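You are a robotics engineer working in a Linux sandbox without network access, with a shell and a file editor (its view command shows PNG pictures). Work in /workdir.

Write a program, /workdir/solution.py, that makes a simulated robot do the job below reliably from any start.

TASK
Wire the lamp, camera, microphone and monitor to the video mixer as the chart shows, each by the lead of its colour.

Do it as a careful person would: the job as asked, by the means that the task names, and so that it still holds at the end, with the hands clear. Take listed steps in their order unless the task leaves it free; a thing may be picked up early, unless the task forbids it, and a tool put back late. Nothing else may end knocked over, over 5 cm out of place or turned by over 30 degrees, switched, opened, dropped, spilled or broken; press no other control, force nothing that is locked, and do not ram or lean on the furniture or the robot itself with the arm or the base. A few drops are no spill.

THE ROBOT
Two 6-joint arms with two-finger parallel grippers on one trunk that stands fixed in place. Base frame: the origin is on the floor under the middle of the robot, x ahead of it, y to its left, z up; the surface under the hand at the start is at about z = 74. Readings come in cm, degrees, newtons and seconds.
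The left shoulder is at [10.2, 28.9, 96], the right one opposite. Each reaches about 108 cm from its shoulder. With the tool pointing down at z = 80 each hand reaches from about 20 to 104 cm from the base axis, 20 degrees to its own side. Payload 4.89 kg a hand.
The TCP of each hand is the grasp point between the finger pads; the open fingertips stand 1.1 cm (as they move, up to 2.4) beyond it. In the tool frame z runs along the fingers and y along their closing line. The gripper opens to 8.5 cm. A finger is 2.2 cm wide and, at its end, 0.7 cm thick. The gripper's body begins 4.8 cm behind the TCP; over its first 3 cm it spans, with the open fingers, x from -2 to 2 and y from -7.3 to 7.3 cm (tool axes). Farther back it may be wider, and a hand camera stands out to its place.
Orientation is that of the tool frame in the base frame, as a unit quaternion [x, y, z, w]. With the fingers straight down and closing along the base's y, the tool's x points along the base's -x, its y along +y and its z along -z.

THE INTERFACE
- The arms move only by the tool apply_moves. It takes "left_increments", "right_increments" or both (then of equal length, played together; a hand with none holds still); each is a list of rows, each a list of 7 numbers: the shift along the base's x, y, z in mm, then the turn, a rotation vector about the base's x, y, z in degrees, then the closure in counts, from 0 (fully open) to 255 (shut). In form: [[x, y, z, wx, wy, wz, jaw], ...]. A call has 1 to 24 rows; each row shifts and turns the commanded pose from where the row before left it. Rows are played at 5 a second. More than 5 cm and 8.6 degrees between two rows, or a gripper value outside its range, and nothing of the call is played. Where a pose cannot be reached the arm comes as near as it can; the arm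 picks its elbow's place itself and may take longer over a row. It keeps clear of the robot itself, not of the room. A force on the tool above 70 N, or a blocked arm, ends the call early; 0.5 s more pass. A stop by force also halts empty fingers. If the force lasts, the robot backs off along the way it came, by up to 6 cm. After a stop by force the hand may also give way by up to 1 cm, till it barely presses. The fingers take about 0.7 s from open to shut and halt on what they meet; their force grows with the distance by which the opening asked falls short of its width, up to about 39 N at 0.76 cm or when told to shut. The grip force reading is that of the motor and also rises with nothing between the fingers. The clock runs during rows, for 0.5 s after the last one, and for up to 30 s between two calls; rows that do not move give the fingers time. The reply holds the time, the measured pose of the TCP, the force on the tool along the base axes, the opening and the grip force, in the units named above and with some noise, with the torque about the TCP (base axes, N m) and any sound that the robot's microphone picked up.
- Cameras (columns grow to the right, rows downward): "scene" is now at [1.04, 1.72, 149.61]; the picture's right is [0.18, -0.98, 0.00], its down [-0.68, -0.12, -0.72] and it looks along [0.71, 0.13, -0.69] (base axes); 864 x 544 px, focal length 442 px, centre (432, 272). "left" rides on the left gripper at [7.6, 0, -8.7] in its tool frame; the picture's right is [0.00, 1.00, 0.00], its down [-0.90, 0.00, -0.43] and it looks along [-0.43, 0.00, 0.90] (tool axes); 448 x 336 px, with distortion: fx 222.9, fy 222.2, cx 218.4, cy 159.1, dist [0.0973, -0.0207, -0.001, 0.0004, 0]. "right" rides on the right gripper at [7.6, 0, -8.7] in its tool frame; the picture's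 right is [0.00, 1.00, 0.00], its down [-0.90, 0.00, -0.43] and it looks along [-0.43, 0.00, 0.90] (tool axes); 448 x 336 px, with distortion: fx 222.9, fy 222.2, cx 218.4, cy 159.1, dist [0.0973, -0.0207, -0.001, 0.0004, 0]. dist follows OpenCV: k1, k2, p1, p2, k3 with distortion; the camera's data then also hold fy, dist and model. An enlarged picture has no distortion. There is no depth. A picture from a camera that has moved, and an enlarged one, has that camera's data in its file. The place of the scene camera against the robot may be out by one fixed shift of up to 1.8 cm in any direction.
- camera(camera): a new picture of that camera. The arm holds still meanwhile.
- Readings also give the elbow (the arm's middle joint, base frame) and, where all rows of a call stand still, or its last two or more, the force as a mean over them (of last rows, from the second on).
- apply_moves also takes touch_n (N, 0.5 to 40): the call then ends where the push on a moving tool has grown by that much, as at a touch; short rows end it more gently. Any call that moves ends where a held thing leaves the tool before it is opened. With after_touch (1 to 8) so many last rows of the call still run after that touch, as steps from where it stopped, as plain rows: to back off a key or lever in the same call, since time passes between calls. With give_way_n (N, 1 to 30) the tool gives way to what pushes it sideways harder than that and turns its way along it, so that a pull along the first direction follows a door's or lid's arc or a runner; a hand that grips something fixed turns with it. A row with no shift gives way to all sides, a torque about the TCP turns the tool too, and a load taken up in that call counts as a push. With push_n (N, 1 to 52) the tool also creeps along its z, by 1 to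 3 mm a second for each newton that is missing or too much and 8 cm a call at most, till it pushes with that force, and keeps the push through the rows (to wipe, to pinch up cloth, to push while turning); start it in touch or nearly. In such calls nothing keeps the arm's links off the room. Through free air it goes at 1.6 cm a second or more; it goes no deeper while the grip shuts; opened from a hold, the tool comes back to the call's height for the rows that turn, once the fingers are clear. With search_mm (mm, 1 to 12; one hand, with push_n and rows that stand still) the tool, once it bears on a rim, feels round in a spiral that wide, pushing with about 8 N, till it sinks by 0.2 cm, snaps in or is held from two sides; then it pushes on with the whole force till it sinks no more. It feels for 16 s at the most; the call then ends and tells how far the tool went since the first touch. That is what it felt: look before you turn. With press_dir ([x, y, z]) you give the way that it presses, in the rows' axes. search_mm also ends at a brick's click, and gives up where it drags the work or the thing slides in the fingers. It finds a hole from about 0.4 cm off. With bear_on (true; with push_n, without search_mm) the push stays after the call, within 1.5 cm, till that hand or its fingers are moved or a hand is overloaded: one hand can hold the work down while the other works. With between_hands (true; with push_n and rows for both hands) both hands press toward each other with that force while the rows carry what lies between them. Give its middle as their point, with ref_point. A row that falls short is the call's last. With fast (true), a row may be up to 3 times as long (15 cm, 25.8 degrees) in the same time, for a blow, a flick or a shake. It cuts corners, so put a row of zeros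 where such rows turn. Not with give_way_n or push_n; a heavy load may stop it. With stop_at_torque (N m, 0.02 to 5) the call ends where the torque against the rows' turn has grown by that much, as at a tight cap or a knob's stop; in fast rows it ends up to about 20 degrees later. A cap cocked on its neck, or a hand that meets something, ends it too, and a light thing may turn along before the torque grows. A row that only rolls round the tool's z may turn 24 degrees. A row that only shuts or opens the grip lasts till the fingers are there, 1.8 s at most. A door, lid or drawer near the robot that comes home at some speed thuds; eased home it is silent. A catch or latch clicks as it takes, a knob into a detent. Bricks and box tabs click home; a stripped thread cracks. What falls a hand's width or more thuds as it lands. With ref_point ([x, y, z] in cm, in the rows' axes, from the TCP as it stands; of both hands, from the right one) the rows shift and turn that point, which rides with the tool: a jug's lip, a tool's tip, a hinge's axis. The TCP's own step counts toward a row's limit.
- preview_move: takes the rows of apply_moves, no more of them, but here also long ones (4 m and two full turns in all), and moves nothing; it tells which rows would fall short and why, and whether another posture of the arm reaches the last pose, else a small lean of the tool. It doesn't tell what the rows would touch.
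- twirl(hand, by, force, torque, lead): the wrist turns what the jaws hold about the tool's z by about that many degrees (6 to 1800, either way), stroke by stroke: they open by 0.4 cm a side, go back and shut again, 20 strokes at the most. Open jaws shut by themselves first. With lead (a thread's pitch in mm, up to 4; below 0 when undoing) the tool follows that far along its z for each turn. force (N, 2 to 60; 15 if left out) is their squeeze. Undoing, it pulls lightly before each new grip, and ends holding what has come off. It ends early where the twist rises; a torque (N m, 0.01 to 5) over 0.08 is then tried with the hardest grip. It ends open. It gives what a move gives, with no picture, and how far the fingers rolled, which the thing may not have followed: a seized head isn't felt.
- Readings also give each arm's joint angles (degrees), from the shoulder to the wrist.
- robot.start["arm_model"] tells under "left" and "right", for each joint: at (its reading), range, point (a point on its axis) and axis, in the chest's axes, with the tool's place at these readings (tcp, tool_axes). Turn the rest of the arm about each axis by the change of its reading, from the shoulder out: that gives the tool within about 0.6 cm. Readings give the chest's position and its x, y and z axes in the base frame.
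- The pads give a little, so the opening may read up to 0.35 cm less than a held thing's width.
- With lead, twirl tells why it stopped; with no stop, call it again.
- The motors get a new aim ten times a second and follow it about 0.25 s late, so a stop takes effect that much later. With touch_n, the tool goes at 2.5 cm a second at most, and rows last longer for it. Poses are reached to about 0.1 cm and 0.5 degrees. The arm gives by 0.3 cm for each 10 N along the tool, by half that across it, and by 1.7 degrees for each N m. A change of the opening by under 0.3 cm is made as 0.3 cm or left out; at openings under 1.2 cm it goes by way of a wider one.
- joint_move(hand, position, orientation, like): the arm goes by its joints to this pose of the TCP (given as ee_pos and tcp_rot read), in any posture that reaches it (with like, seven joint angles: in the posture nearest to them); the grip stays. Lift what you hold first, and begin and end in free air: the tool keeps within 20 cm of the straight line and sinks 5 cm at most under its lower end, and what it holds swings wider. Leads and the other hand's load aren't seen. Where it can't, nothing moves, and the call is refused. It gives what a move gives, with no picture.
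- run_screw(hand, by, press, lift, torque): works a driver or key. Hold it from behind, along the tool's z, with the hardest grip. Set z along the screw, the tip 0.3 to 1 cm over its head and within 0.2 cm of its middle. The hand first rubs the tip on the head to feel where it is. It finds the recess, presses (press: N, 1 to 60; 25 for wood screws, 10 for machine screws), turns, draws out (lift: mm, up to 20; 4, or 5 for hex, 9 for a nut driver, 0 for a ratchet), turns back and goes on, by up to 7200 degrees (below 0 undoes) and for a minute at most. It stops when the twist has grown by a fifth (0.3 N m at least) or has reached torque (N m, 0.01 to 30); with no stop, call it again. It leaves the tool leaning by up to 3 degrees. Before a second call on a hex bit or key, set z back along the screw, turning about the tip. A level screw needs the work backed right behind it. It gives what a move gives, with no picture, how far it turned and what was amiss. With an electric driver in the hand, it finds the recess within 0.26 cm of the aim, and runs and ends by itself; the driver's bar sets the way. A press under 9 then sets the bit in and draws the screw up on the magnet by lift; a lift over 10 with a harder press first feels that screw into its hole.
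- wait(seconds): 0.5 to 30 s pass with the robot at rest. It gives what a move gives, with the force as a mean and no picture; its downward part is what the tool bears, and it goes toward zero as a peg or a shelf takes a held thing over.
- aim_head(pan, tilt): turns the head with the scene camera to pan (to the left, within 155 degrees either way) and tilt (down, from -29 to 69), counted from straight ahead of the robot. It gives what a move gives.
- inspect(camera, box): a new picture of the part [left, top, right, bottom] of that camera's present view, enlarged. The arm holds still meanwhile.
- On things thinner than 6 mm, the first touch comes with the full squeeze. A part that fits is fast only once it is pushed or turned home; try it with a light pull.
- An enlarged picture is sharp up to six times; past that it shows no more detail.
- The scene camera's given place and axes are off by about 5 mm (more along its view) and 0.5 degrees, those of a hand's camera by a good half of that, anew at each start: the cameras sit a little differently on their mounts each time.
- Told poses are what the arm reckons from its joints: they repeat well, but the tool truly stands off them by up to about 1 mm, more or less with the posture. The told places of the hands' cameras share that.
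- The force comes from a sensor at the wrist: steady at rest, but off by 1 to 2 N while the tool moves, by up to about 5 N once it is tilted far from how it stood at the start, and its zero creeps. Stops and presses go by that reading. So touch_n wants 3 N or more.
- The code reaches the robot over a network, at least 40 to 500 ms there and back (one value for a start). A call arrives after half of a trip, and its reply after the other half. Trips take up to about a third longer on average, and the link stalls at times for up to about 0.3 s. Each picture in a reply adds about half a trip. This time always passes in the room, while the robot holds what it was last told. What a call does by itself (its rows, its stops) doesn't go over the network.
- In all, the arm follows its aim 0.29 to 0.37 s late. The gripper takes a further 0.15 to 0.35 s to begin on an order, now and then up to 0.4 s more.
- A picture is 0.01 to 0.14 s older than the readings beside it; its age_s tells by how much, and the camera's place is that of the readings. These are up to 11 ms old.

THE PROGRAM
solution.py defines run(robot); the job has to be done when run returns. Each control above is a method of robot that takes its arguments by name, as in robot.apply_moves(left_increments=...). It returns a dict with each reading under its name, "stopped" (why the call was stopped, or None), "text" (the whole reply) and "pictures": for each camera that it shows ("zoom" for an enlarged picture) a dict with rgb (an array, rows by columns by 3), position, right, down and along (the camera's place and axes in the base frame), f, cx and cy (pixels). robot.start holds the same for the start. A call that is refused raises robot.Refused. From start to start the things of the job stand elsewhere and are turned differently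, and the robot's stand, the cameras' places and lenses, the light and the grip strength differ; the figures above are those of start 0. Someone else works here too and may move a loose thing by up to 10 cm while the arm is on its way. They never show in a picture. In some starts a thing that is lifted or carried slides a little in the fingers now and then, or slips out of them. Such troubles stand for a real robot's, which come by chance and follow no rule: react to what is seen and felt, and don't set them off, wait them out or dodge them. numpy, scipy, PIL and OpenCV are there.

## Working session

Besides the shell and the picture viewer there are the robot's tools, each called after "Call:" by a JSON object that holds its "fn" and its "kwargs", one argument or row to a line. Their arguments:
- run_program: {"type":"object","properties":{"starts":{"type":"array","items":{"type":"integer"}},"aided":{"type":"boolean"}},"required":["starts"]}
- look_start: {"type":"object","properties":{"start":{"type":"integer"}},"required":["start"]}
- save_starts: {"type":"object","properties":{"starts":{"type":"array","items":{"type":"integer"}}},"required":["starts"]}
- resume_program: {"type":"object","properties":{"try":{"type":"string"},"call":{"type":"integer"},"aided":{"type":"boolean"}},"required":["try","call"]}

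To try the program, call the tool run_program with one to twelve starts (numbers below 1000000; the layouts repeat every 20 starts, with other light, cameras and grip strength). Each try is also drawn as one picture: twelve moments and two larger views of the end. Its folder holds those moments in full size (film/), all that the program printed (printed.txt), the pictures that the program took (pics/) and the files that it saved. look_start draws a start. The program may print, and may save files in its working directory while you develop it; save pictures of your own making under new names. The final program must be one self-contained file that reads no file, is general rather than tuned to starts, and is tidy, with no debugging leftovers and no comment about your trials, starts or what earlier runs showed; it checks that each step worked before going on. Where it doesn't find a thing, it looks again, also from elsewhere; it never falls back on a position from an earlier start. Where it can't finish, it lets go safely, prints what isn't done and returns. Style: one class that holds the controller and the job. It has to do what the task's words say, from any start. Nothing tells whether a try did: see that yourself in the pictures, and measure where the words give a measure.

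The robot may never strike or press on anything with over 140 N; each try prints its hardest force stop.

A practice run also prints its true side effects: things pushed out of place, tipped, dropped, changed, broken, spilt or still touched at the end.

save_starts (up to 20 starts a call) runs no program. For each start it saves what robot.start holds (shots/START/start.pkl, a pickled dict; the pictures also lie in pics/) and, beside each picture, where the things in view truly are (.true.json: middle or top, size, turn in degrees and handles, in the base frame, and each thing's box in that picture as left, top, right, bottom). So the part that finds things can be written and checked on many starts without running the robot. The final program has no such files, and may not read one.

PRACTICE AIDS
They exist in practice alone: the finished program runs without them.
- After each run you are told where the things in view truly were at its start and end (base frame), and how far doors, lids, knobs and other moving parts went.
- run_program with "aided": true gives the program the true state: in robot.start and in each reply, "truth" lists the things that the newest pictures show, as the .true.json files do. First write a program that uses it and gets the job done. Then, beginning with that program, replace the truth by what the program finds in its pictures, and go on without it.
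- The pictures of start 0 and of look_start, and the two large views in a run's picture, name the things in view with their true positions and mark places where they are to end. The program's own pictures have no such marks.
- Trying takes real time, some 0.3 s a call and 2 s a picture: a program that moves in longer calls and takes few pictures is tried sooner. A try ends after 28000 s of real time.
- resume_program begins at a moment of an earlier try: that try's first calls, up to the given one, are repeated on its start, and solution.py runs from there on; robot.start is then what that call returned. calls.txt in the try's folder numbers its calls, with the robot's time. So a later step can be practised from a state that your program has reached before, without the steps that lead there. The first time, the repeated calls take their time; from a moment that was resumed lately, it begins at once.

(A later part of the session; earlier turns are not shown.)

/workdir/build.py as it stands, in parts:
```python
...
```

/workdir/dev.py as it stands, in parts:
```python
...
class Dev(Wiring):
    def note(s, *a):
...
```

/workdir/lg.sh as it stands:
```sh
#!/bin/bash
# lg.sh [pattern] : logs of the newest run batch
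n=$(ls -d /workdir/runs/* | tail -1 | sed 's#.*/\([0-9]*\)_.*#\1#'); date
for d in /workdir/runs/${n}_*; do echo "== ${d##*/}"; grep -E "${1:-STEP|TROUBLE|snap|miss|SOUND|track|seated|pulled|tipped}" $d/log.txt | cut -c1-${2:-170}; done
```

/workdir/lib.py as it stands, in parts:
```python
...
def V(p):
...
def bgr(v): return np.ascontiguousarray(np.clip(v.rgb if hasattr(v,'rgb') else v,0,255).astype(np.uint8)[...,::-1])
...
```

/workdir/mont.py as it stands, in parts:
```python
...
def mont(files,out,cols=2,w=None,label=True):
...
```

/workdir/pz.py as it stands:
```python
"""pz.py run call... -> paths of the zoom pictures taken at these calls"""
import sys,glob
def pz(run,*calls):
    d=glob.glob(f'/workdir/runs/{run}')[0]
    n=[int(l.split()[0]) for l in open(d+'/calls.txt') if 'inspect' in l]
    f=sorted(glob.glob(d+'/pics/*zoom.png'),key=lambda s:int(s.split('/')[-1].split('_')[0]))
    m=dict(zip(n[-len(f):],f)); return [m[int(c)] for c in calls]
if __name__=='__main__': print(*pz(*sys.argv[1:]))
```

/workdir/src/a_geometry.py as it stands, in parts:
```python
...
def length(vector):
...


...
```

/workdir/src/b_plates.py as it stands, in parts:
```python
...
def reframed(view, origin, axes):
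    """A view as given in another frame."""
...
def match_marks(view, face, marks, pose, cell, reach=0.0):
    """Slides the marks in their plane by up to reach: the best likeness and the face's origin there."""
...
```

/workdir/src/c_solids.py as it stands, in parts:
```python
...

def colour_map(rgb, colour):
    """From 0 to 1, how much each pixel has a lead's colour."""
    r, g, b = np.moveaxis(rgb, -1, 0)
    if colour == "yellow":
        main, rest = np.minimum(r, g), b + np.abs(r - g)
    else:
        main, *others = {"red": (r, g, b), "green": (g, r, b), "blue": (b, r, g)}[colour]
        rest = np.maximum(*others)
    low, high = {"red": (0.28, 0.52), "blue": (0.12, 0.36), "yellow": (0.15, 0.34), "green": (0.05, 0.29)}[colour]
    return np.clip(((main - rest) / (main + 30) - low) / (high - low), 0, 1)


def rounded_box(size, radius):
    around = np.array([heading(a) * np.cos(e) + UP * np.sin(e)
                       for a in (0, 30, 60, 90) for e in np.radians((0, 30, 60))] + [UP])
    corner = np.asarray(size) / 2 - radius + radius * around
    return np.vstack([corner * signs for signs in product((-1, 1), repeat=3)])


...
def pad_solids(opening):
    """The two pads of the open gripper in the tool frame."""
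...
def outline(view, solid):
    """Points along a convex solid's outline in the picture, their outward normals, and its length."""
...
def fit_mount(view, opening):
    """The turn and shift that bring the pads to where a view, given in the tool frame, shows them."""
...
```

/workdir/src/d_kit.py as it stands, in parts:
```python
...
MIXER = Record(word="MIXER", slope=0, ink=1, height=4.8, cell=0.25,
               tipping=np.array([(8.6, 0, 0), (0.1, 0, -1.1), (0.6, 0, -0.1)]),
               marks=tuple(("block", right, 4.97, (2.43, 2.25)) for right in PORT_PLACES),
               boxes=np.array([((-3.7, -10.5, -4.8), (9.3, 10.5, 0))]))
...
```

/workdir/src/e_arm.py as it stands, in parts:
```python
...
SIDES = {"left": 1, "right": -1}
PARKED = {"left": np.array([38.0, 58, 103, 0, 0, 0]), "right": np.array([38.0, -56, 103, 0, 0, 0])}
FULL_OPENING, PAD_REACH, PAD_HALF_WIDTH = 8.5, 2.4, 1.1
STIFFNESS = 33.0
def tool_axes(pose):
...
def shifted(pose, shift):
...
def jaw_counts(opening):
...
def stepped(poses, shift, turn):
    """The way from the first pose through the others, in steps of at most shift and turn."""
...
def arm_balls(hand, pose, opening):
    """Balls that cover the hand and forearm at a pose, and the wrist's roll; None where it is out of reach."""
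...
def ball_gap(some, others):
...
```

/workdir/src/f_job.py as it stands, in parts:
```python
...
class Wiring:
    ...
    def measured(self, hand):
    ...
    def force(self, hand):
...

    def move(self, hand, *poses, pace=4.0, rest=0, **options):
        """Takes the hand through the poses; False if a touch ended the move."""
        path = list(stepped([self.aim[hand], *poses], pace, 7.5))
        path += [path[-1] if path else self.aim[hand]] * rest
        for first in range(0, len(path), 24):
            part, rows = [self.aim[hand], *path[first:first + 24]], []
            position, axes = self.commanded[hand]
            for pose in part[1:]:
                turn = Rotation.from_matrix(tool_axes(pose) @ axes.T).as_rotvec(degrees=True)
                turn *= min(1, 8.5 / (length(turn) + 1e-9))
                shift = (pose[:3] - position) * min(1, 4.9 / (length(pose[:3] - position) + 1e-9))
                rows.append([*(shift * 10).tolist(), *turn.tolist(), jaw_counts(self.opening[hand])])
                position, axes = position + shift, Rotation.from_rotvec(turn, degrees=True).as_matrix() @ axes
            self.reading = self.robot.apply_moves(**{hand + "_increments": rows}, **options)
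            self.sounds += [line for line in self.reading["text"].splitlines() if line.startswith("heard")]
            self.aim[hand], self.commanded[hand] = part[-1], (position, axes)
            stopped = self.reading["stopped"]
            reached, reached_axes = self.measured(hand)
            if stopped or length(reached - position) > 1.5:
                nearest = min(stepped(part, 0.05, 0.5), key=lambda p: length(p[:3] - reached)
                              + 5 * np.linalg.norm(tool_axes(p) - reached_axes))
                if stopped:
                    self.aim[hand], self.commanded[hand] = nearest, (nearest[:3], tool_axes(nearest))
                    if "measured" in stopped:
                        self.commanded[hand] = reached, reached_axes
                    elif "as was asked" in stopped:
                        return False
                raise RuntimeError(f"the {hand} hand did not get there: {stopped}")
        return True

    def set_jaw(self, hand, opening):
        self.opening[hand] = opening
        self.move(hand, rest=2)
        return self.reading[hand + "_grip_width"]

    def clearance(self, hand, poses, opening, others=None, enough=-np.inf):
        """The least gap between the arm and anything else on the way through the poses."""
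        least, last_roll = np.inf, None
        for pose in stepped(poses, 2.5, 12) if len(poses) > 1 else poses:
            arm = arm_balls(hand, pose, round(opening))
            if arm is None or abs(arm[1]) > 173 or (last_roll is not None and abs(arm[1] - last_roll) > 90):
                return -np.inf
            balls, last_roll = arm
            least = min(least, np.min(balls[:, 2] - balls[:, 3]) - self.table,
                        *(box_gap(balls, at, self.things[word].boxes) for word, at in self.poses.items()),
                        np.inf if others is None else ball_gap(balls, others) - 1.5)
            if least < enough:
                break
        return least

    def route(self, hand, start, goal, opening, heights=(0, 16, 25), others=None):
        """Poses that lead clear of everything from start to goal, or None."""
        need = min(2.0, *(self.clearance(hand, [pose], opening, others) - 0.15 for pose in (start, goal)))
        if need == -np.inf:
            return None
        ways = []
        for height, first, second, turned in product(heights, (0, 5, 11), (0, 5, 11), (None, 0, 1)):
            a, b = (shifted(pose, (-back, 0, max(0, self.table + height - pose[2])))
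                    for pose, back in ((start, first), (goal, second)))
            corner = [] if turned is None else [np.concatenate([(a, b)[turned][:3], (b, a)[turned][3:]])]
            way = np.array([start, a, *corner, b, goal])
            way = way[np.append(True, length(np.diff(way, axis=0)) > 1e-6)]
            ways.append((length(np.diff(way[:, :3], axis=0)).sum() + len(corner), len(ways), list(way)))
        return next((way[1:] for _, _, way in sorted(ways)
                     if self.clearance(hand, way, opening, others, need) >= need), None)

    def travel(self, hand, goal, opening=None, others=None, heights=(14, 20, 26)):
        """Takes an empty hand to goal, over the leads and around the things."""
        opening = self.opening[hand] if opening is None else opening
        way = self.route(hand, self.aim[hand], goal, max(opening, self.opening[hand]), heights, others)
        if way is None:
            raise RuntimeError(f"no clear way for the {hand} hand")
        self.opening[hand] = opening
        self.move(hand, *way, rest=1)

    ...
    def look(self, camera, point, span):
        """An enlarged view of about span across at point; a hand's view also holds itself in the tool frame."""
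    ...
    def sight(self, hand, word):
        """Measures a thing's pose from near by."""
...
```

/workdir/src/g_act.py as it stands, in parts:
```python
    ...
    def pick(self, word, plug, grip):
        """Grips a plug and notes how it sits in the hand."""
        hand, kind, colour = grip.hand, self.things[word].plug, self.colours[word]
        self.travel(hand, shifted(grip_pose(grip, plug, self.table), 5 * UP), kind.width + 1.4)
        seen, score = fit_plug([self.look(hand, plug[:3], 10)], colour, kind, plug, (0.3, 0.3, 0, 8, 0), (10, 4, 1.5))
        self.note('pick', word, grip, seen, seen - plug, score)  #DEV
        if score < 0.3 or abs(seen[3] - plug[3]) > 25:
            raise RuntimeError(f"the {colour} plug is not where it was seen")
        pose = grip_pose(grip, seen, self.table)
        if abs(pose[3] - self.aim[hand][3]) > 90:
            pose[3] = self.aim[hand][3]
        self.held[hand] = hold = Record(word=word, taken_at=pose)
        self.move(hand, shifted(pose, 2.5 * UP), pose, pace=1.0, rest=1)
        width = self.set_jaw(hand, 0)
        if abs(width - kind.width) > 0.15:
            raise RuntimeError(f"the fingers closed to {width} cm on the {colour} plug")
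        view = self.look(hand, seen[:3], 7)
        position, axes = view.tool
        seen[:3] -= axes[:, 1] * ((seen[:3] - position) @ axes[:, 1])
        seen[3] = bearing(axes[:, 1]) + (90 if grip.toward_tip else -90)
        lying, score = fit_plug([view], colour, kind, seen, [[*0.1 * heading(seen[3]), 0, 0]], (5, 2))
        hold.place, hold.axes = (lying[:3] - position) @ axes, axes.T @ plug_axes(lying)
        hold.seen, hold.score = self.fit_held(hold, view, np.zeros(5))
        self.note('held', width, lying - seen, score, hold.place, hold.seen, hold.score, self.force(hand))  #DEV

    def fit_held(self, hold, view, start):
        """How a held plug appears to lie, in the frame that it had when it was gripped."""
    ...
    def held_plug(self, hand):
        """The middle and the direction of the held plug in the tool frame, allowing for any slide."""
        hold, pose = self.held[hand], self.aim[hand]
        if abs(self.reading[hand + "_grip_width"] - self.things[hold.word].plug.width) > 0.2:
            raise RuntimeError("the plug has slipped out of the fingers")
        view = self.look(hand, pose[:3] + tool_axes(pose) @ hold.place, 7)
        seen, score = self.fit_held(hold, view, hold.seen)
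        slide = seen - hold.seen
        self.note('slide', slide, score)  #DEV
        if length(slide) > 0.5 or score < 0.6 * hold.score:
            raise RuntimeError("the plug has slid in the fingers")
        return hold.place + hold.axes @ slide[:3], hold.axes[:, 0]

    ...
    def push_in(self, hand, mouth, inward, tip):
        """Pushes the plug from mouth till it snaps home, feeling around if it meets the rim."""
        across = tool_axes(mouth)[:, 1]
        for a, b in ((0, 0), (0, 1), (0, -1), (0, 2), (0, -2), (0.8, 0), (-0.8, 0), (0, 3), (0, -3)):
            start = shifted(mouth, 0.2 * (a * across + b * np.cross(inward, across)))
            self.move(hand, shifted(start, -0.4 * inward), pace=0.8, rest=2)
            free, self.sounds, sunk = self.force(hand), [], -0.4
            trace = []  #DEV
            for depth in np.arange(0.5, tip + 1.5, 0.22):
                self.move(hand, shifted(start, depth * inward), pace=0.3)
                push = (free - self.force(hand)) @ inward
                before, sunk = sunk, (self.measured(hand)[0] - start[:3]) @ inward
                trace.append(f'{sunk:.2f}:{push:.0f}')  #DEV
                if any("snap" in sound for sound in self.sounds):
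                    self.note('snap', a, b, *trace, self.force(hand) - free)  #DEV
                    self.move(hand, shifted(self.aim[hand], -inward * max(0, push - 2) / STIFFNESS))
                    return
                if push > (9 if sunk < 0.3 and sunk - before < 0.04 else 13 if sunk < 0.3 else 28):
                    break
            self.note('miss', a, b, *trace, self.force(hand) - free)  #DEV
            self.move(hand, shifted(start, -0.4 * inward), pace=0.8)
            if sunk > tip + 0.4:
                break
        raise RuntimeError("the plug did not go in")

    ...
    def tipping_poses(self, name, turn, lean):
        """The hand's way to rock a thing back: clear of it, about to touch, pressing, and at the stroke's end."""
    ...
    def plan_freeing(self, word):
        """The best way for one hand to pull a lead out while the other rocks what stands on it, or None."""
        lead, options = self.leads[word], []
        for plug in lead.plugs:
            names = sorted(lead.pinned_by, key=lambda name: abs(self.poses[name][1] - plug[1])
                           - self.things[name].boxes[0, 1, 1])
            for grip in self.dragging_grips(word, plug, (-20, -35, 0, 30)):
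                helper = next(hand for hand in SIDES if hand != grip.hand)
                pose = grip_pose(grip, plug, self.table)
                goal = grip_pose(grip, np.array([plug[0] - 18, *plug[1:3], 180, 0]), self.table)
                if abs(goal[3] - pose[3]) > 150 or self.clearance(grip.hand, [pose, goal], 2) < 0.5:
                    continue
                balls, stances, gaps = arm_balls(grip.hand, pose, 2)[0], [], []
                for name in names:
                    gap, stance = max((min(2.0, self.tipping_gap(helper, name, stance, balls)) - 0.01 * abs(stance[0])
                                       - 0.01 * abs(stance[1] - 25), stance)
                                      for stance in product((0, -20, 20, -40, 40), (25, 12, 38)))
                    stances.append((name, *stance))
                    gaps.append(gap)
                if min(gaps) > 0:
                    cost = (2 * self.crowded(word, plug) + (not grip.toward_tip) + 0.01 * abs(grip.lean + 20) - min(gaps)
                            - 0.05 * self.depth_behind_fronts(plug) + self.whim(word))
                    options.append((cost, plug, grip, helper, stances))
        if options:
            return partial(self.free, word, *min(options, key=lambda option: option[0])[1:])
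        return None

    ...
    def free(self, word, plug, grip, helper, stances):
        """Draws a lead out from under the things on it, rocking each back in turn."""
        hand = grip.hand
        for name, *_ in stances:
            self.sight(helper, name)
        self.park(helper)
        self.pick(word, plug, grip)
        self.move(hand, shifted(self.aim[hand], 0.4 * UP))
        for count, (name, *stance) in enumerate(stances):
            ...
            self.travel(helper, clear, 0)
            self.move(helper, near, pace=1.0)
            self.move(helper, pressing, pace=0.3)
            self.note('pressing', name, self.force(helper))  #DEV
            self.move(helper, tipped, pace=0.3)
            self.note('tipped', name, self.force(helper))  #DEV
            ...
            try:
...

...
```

View /workdir/my/a.png

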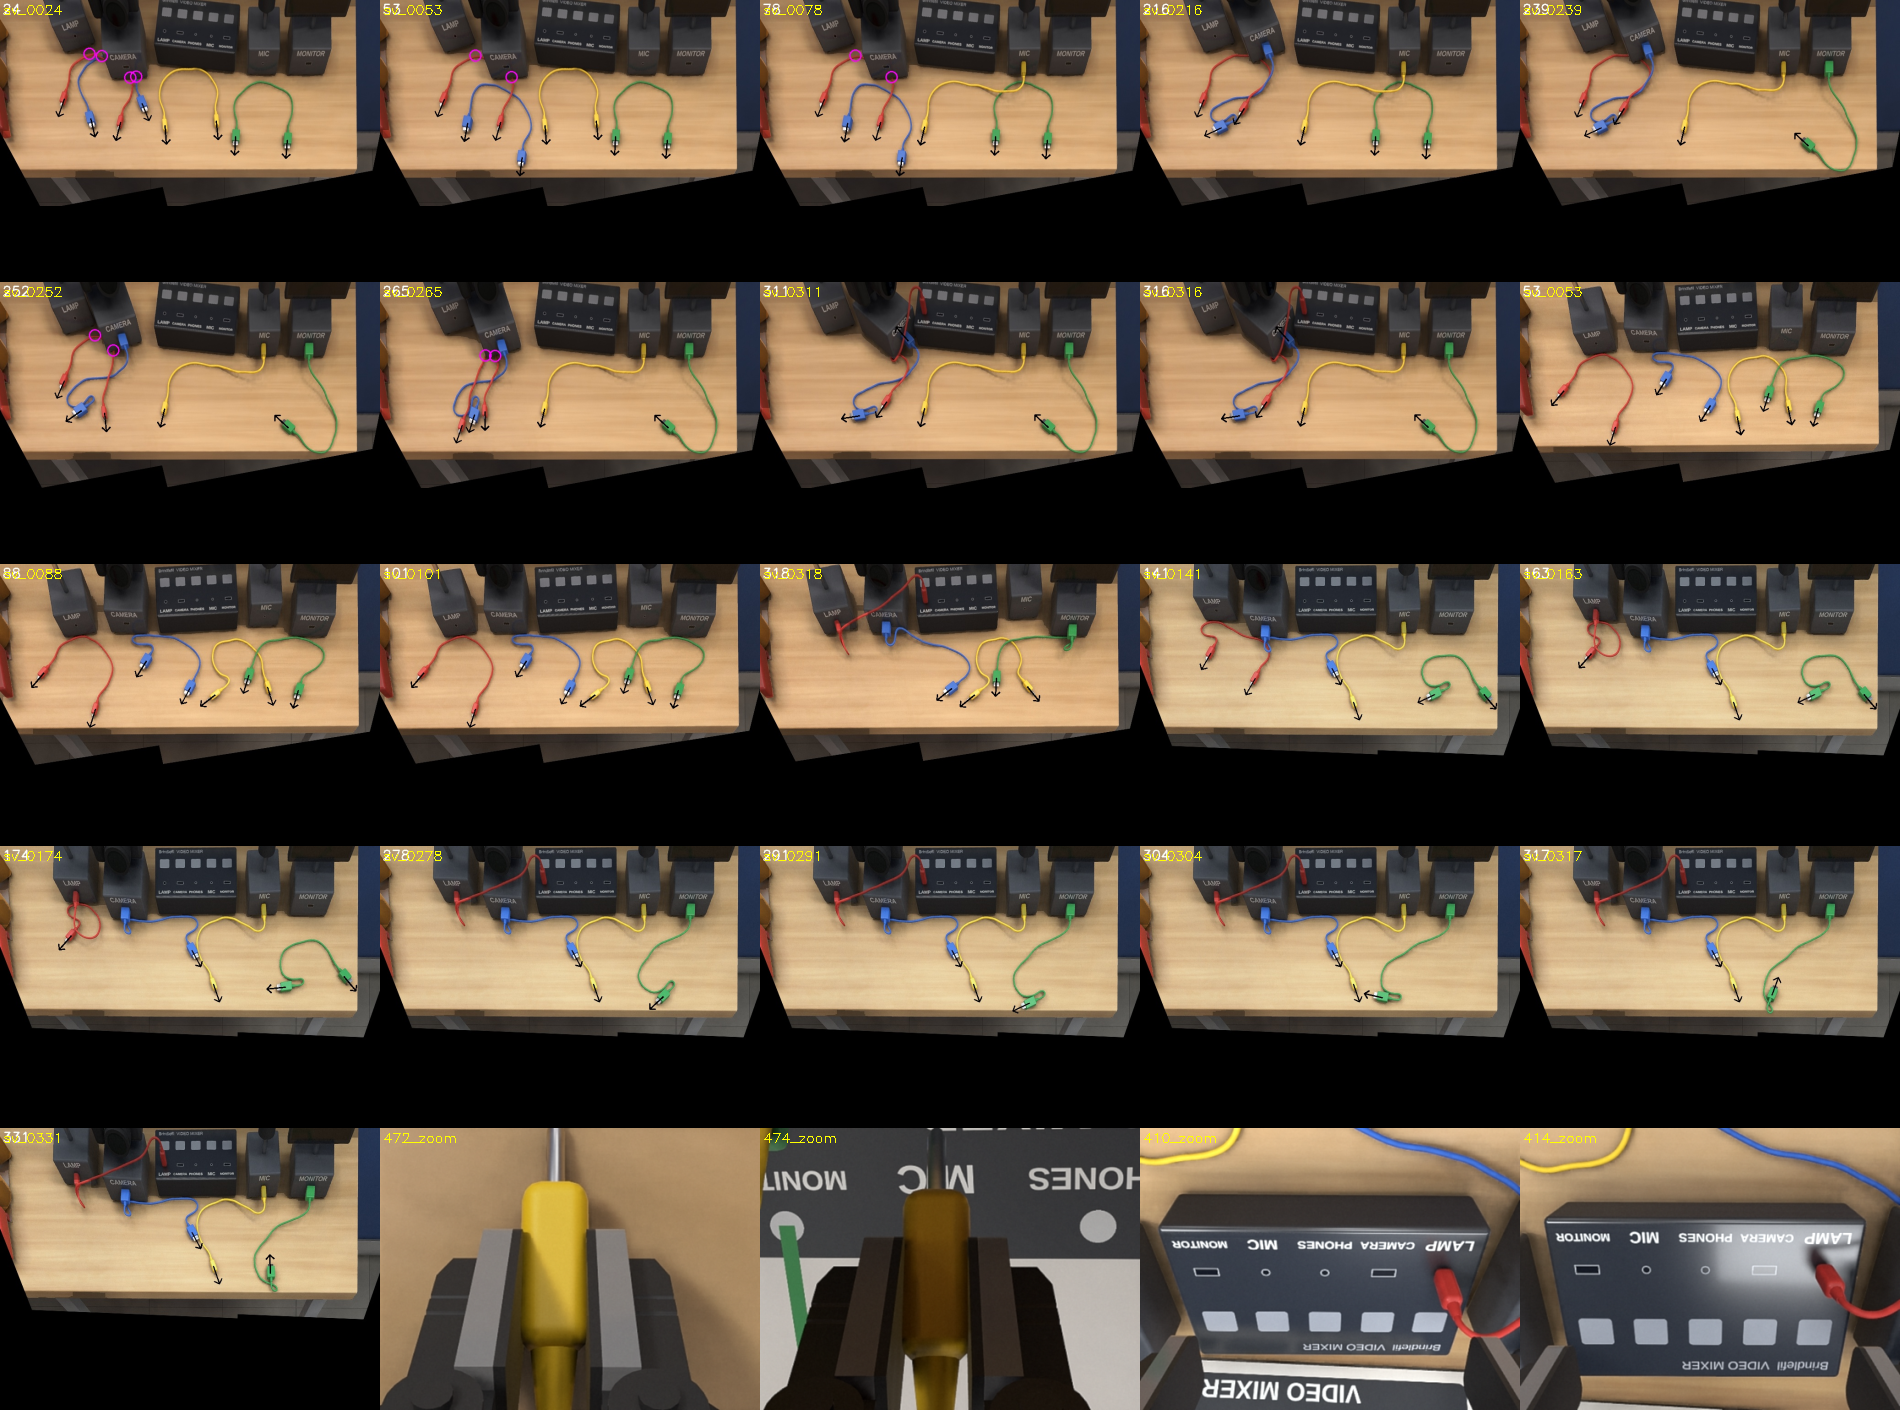

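```bash
cd /workdir; grep -hE "mount|scene| mixer" runs/019_*/log.txt | cut -c1-75; python - <<'E'
s=open('src/f_job.py').read()
i=s.index('    def move('); j=s.index('    def set_jaw')
s=s[:i]+'''    def move(self, hand, *poses, pace=4.0, rest=0, pressing=False, **options):
        """Takes the hand through the poses; False if a touch ended the move. A pressing hand may fall short."""
        path = list(stepped([self.aim[hand], *poses], pace, 7.5))
        path += [path[-1] if path else self.aim[hand]] * rest
        for first in range(0, len(path), 24):
            part, rows = [self.aim[hand], *path[first:first + 24]], []
            position, axes = self.commanded[hand]
            for pose in part[1:]:
                turn = Rotation.from_matrix(tool_axes(pose) @ axes.T).as_rotvec(degrees=True)
                turn *= min(1, 8.5 / (length(turn) + 1e-9))
                shift = (pose[:3] - position) * min(1, 4.9 / (length(pose[:3] - position) + 1e-9))
                rows.append([*(shift * 10).tolist(), *turn.tolist(), jaw_counts(self.opening[hand])])
                position, axes = position + shift, Rotation.from_rotvec(turn, degrees=True).as_matrix() @ axes
            self.reading = self.robot.apply_moves(**{hand + "_increments": rows}, **options)
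            self.sounds += [line for line in self.reading["text"].splitlines() if line.startswith("heard")]
            stopped = self.reading["stopped"]
            reached, reached_axes = self.commanded[hand] = self.measured(hand)
            if stopped or (length(reached - position) > 1.5 and not pressing):
                self.aim[hand] = min(stepped(part, 0.05, 0.5), key=lambda p: length(p[:3] - reached)
                                     + 5 * np.linalg.norm(tool_axes(p) - reached_axes))
                if stopped and "as was asked" in stopped:
                    return False
                raise RuntimeError(stopped or f"the {hand} hand fell short")
            self.aim[hand] = part[-1]
            if pressing:
                self.commanded[hand] = position, axes
        return True

'''+s[j:]
s=s.replace('''    def clearance(self, hand, poses, opening, others=None, enough=-np.inf):
        """The least gap between the arm and anything else on the way through the poses."""
        least, last_roll = np.inf, None
''','''    def clearance(self, hand, poses, opening, enough=-np.inf):
        """The least gap between the arm and anything else on the way through the poses."""
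        least, last_roll = np.inf, None
        other = arm_balls(OTHER[hand], self.aim[OTHER[hand]], round(self.opening[OTHER[hand]]))
''').replace("np.inf if others is None else ball_gap(balls, others) - 1.5)","ball_gap(balls, other[0]) - 2 if other else np.inf)")
s=s.replace(", heights=(0, 16, 25), others=None)",", heights)").replace("opening, others) - 0.15","opening) - 0.15").replace("opening, others, need)","opening, need)").replace("opening=None, others=None,","opening=None,").replace("heights, others)","heights)")
open('src/f_job.py','w').write(s)
s=open('src/e_arm.py').read()
s=s.replace('PARKED =','OTHER = {"left": "right", "right": "left"}\nPARKED =')
open('src/e_arm.py','w').write(s)
s=open('src/c_solids.py').read()
i=s.index('    if colour == "yellow":'); j=s.index('def rounded_box')
s=s[:i]+'''    if colour == "yellow":
        main = np.minimum(r, g)
        return np.maximum(ramp((main - b - np.abs(r - g)) / (main + 30), 0.15, 0.34),
                          ramp((main - b - np.maximum(g - r, 0)) / (main + 15), 0.44, 0.6))
    main, *rest = {"red": (r, g, b), "green": (g, r, b), "blue": (b, r, g)}[colour]
    low = {"red": 0.28, "green": 0.05, "blue": 0.12}[colour]
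    return ramp((main - np.maximum(*rest)) / (main + 30), low, low + 0.24)


'''+s[j:]
s=s.replace('def colour_map','''def ramp(values, low, high):
    return np.clip((values - low) / (high - low), 0, 1)


def colour_map''')
open('src/c_solids.py','w').write(s)
s=open('src/g_act.py').read()
s=s.replace("score < 0.6 * hold.score","score < 0.1").replace("hold.seen, hold.score = self.fit_held(hold, view, np.zeros(5))","hold.seen = self.fit_held(hold, view, np.zeros(5))[0]").replace("hold.seen, hold.score, self","self")
s=s.replace("shifted(start, depth * inward), pace=0.3)","shifted(start, depth * inward), pace=0.3, pressing=True)")
s=s.replace("max(0, push - 2) / STIFFNESS))","max(0, push - 2) / STIFFNESS), pressing=True)")
s=s.replace("self.move(helper, pressing, pace=0.3)","self.move(helper, pressing, pace=0.3, pressing=True)").replace("self.move(helper, tipped, pace=0.3)","self.move(helper, tipped, pace=0.3, pressing=True)")
s=s.replace("helper = next(hand for hand in SIDES if hand != grip.hand)","helper = OTHER[grip.hand]")
open('src/g_act.py','w').write(s)
E
cat > x1.py <<'E'
def work(s):
    def lift():
        v=s.look('scene',s.poses['MIXER'][:3],36); out=[]
        for m in (s.marks['MIXER'][:1],s.marks['MIXER'][2:3]):
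            l,p=match_marks(v,MIXER,m,s.poses['MIXER'],0.04,2); out+=[l,(p-s.poses['MIXER'][:3])[:2]]
        return out
    h='right'
    for x,down,lean in ((8.6,1.5,20),(9.05,1.5,20),(9.05,2.0,20)):
        s.sight(h,'MIXER')
        MIXER.tipping=np.array([(x,-4,0),(0.15,0,-down),(0.3,0,0)])
        c,n,p,t=s.tipping_poses('MIXER',20,lean)
        s.travel(h,c,0); s.move(h,n,pace=1.); s.note('X near',x,down,*lift())
        for k in range(6):
            s.move(h,p+(t-p)*k,pace=.3,pressing=True); s.note('X',k,s.force(h),s.measured(h)[0]-n[:3],*lift())
        s.move(h,p,n,pace=.3); s.move(h,c)
Dev.work=work
E
python build.py state=runs/019_start307/state_0022.pkl extra=x1.py
```

```text
8 t19 mount left [0.05 -0.27 -0.15] 0.34
10 t22 mixer [91.27 10.59 78.79 -6.42] 0.83
17 t39 mount right [0.28 -0.02 0.17] 0.39
22 t51 scene [-0.71 0.19 0.59 0.18 0.01 -0.18] [0.02 -0.23 -0.07 -0.06 -0.4
8 t18 mount left [0.19 0.11 0.1] 0.34
10 t20 mixer [81.02 5.04 78.83 -1.32] 0.80
17 t35 mount right [-0.42 -0.28 1] 0.38
22 t46 scene [-0.32 -0.65 0.14 0.09 0 0.03] [-0.4 0.2 -0.33 0.72 -0.08 0.82
8 t19 mount left [-0.36 0.16 -0.02] 0.33
10 t22 mixer [85.95 9.81 78.74 7.26] 0.75
17 t36 mount right [0.18 0.02 0.12] 0.35
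22 t46 scene [-0.66 -0.82 0.67 0.27 0.04 0.03] [0.25 -0.46 0.24 -0.11 0.16 
8 t17 mount left [0.05 0.01 -0.22] 0.33
10 t19 mixer [79.82 5.77 78.8 2.71] 0.81
17 t32 mount right [-0.07 0.31 0.23] 0.28
22 t41 scene [-0.27 0.76 0.43 0.22 -0.02 -0.26] [-0.3 0.31 -0.21 -0.87 0.93
8 t16 mount left [0.15 -0.28 0.27] 0.35
10 t18 mixer [79.67 0.5 78.78 0.23] 0.82
17 t31 mount right [0.07 0.09 -0.36] 0.34
22 t40 scene [-1 0.73 -0.19 0.18 -0.31 -0.48] [0.13 -0.16 0.2 0.13 0.01 0.1
8 t19 mount left [0.17 -0.18 0.34] 0.25
10 t22 mixer [80.13 6.2 78.76 -1.06] 0.77
17 t38 mount right [0.47 0.12 -0.04] 0.40
22 t50 scene [-0.4 0.05 -0.5 -0.04 -0.16 0.27] [0.31 -0.87 0.02 -0.41 -0.61
```

Call:
{"fn": "resume_program", "kwargs": {
  "try": "019_start307",
  "call": 22
}}

```text
start 307: the program ran to its end; ended at 97 s after 57 calls; force stops 0; side effects: none; picture: runs/021_start307/film.png
truly, at the start (base frame, cm): red lead middle [72.8, 25.1, 74.4]; red plug middle [67.6, 36.2, 74.6], turned -119.0 degrees; red plug middle [60.3, 24.3, 74.6], turned -120.0 degrees; blue lead middle [74.4, 22.5, 74.3]; blue plug middle [64.6, 30.3, 74.6], turned -96.0 degrees; blue plug middle [63.8, 16.3, 74.6], turned -95.0 degrees; yellow lead middle [78.5, -7.9, 74.3]; yellow plug middle [68.3, -15.1, 74.6], turned -88.0 degrees; yellow plug middle [67.9, -1.1, 74.6], turned -89.0 degrees; green lead middle [64.9, -31.4, 74.3]; green plug middle [55.0, -38.7, 74.6], turned -88.0 degrees; green plug middle [54.5, -24.7, 74.6], turned -88.0 degrees; field monitor middle [81.5, -29.0, 83.0], turned -90.0 degrees; desk microphone middle [81.5, -17.0, 84.0], turned -90.0 degrees; video lamp middle [83.3, 32.7, 84.2], turned -75.0 degrees; video camera middle [86.0, 18.5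, 82.0], turned -93.0 degrees
truly, at the end (base frame, cm): red lead middle [72.8, 25.1, 74.4]; red plug middle [67.6, 36.2, 74.6], turned -119.0 degrees; red plug middle [60.3, 24.3, 74.6], turned -120.0 degrees; blue lead middle [74.4, 22.5, 74.3]; blue plug middle [64.6, 30.3, 74.6], turned -96.0 degrees; blue plug middle [63.8, 16.3, 74.6], turned -95.0 degrees; yellow lead middle [78.3, -7.8, 74.3]; yellow plug middle [68.3, -15.1, 74.6], turned -89.0 degrees; yellow plug middle [67.4, -1.2, 74.6], turned -85.0 degrees; green lead middle [64.9, -31.4, 74.3]; green plug middle [54.5, -24.7, 74.6], turned -88.0 degrees; video mixer middle [80.9, 0.9, 76.5], turned -98.0 degrees; desk microphone middle [81.5, -17.0, 84.0], turned -90.0 degrees; wiring chart middle [107.0, -2.4, 87.3], turned -91.0 degrees; video camera middle [86.0, 18.5, 82.0], turned -93.0 degrees; field monitor middle [81.5, -29.0, 83.0], turned -90.0 degrees
truly, parts that move: brown carton right bottom flap turns from 90 (shut) to 0 (open) degrees: -0 at the start, -0 to -0 on the way, -0 at the end; brown carton back bottom flap turns from 90 (shut) to 0 (open) degrees: 0 at the start, 0 to 0 on the way, 0 at the end
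Not plugged in: LAMP lead at the device, LAMP lead at the mixer, CAMERA lead at the device, CAMERA lead at the mixer, MIC lead at the device, MIC lead at the mixer, MONITOR lead at the device, MONITOR lead at the mixer
```

```bash
cd /workdir; ./lg.sh ' X |sight'
```

```text
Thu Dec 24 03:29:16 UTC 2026
== 021_start307
24 t44 sight MIXER [79.73 0.52 78.78 0.16] [0.06 0.02 0 -0.07] 0.70
27 t48 X near 8.60 1.50 0.89 [-0.08 0.04] 0.90 [-0.04 0.04]
29 t51 X 0 [-9.4 -1.7 26] [0.1 -0.03 -0.42] 0.88 [0.12 0] 0.87 [0.12 0.04]
31 t52 X 1 [-13.7 -2.8 27.1] [0.28 0.04 -0.45] 0.89 [0.16 0.04] 0.88 [0.16 0.04]
33 t53 X 2 [-12.8 -1.5 26.3] [0.57 0.08 -0.43] 0.90 [0.16 0.04] 0.89 [0.16 0.04]
35 t54 X 3 [-13.9 -0.4 26.7] [0.85 0.15 -0.47] 0.88 [0.16 0.04] 0.87 [0.16 0.04]
37 t55 X 4 [-13.2 -0.2 25.7] [1.14 0.13 -0.46] 0.88 [0.2 0.04] 0.85 [0.2 0.04]
39 t56 X 5 [0.9 0.9 1.9] [1.84 -0.02 -2.03] 0.88 [-0.04 0.04] 0.90 [-0.04 0.04]
43 t62 sight MIXER [78.74 0.97 78.78 -4.49] [-0.99 0.45 0 -4.65] 0.72
46 t66 X near 9.05 1.50 0.87 [-0.04 0.04] 0.90 [-0.04 0.04]
48 t68 X 0 [-8.9 -2.4 28.5] [0.07 -0.03 -0.43] 0.90 [0.2 0.02] 0.89 [0.2 0.02]
50 t69 X 1 [-14.6 -3 28.2] [0.23 0.02 -0.44] 0.90 [0.28 0.02] 0.91 [0.28 0.02]
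52 t71 X 2 [-13.9 -1 28.2] [0.45 0.05 -0.43] 0.88 [0.32 0.01] 0.89 [0.32 0.01]
54 t72 X 3 [-14 -0.3 28.7] [0.76 0.09 -0.45] 0.90 [0.32 0.01] 0.90 [0.32 0.01]
56 t73 X 4 [1.4 1 2.5] [1.4 -0.17 -2.07] 0.87 [0 0] 0.89 [0 0.04]
58 t74 X 5 [0.2 0.8 0.8] [1.7 -0.11 -2.11] 0.91 [-0.04 0] 0.84 [0 0.04]
62 t81 sight MIXER [78.08 1.18 78.78 -7.6] [-0.67 0.21 0 -3.11] 0.72
65 t85 X near 9.05 2.00 0.88 [-0.03 0.08] 0.90 [-0.03 0.08]
67 t88 X 0 [-12.4 -5.7 38.2] [0.07 -0.08 -0.46] 0.88 [0.25 0.05] 0.87 [0.21 0.05]
69 t88 X 1 [-17.3 -3.9 39.4] [0.1 -0.08 -0.47] 0.88 [0.29 0.08] 0.86 [0.29 0.08]
71 t90 X 2 [-16.9 -3.6 37.7] [0.44 -0.06 -0.48] 0.89 [0.86 0.09] 0.87 [0.86 0.09]
73 t90 X 3 [-14.6 -2.6 36] [0.82 -0.07 -0.53] 0.84 [1.71 0.13] 0.86 [1.7 0.06]
75 t92 X 4 [-11.8 -1.5 34] [1.22 -0.08 -0.62] 0.20 [1.72 1.71] 0.28 [1.55 -0.17]
77 t92 X 5 [-10 -0.6 32.1] [1.5 -0.11 -0.69] 0.19 [-1.43 0.19] 0.17 [0.2 -0.59]
```

```bash
cd /workdir; cat > t7.py <<'E'
from lib import *
from pz import pz
ims=[]
for r,c in (('019_start303',17),('019_start301',17),('019_start309',8),('019_start302',17)):
    f=pz(r,c)[0]; v=V(f); st=pickle.load(open(f'runs/{r}/state_0022.pkl','rb')); h='left' if c==8 else 'right'
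    lens=st['cameras'][h]; ax=v.axes.T@lens.axes; tv=reframed(v,v.position-ax@lens.position,ax)
    T,s,sc=fit_mount(tv,8.52); print(r,s,sc,Rotation.from_matrix(T).as_rotvec(degrees=True))
    im=bgr(v)
    for p in pad_solids(8.52):
        for q in outline(tv,p@T.T+s)[0][::2]: cv2.circle(im,tuple(np.round(q).astype(int)),1,(0,255,0),-1)
    ims.append(im)
mont(ims,'my/a.png',4,448)
E
python t7.py
```

```text
Traceback (most recent call last):
  File "/workdir/t7.py", line 1, in <module>
    from lib import *
  File "/workdir/lib.py", line 2, in <module>
    for _f in sorted(glob.glob('/workdir/src/*.py')): exec(compile(open(_f).read(),_f,'exec'))
                                                           ~~~~~~~^^^^^^^^^^^^^^^^^^^^^^^^^^^
  File "/workdir/src/g_act.py", line 4
    def cable_at(self, cables, plug, along, aside):
IndentationError: unexpected indent
```

View /workdir/my/a.png

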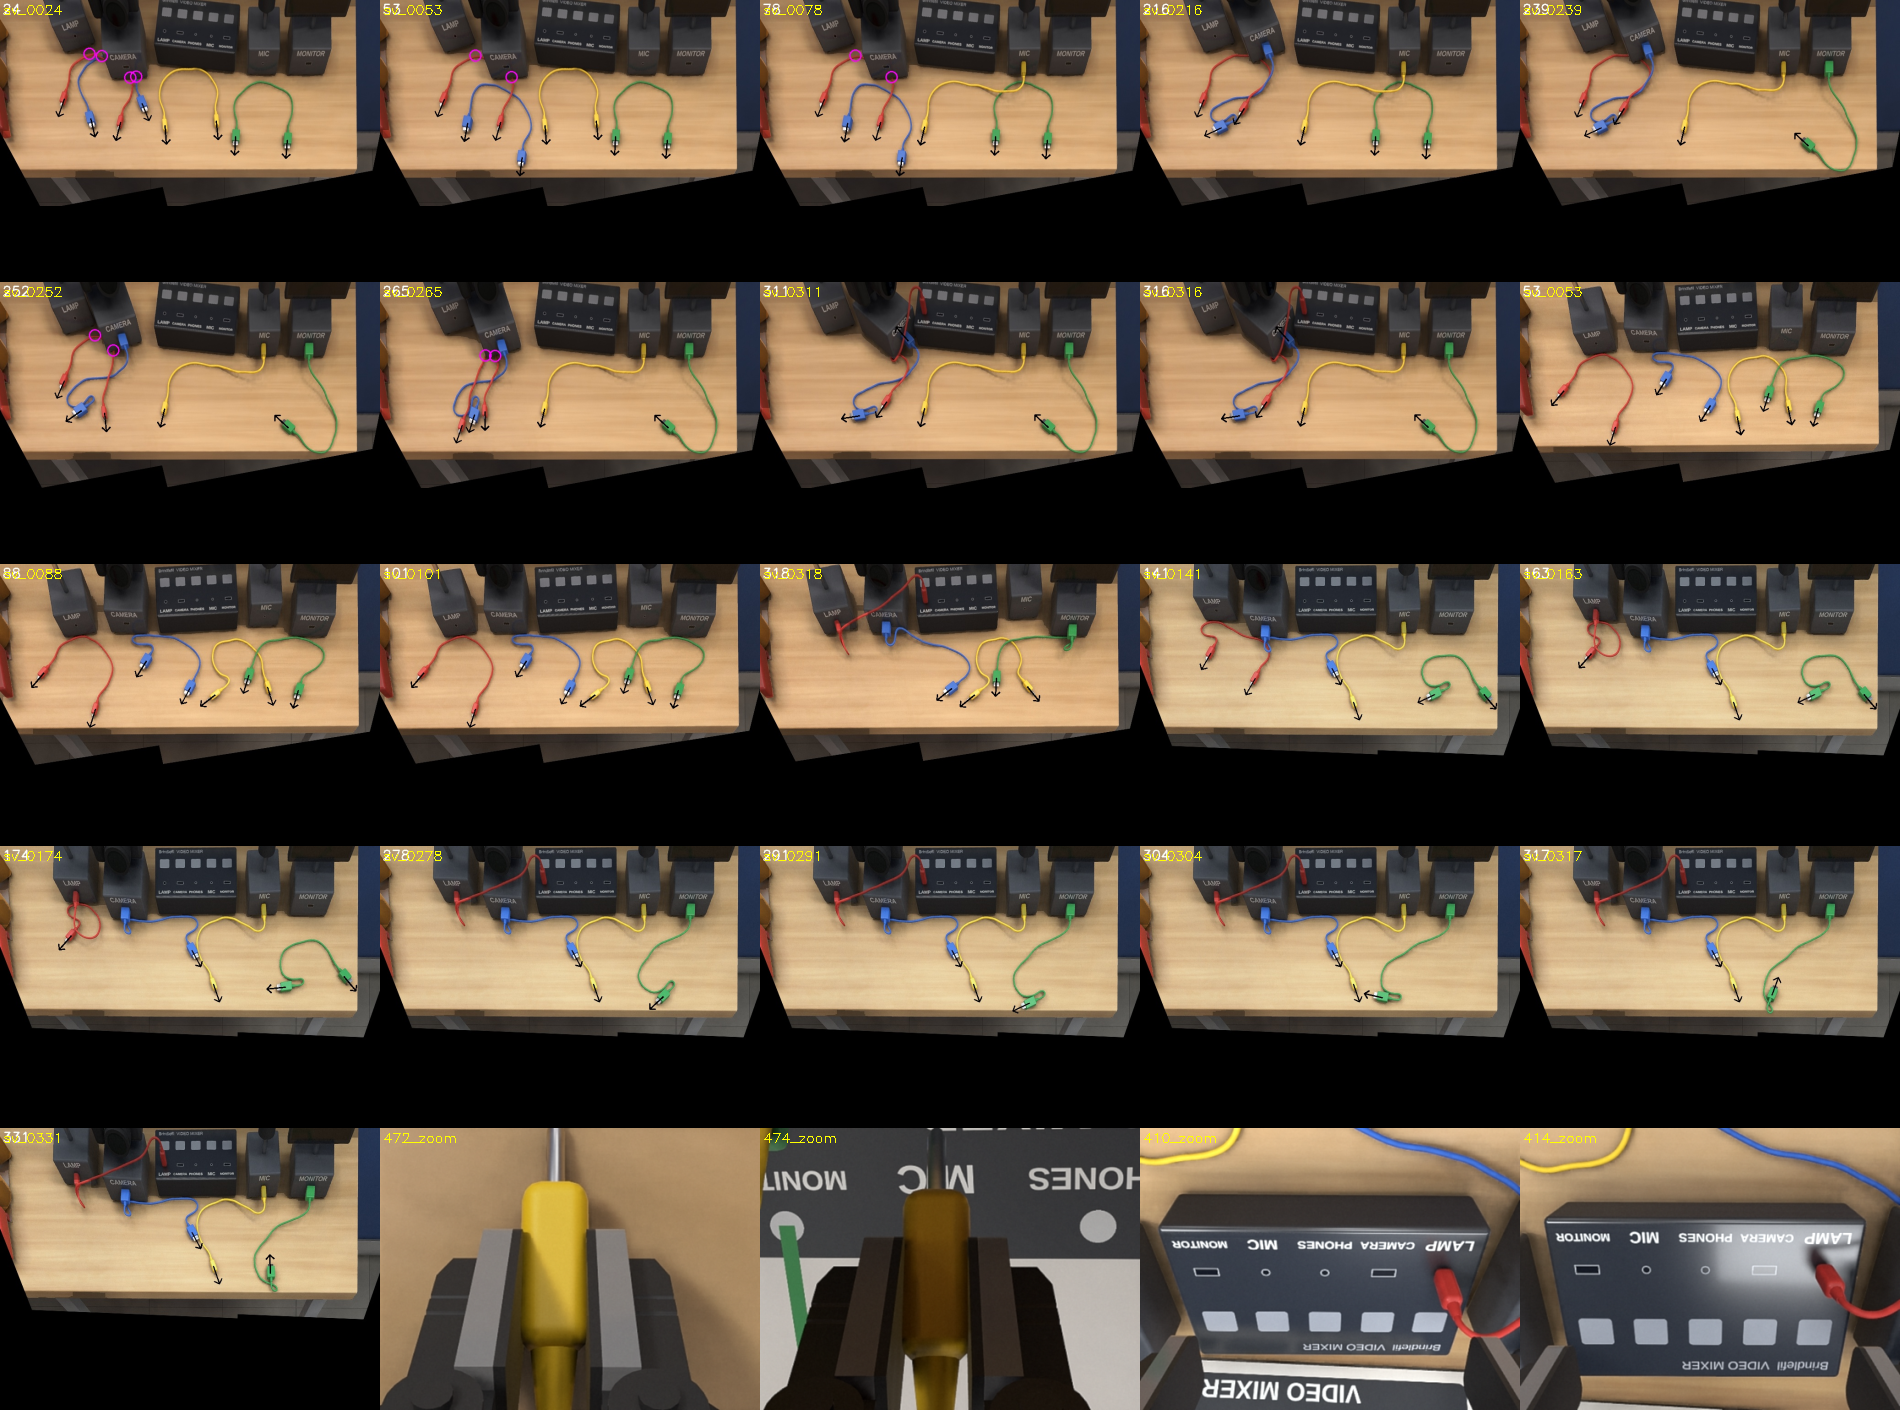

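```bash
cd /workdir; rm my/a.png; sed -i "2s#.*#exec(compile('\\\\n'.join(open(_f).read() for _f in sorted(glob.glob('/workdir/src/*.py'))),'src','exec'))#" lib.py; python t7.py
```

```text
019_start303 [-0.06  0.31  0.22] 0.2758111581706331 [-2.1  -0.03  2.36]
019_start301 [-0.43 -0.29  1.01] 0.3790569888802381 [-0.06  0.    0.07]
019_start309 [ 0.16 -0.18  0.35] 0.2462536671746386 [ 0.92 -0.   -1.05]
019_start302 [0.17 0.02 0.13] 0.3479345827715083 [-0.06  0.    0.06]
```

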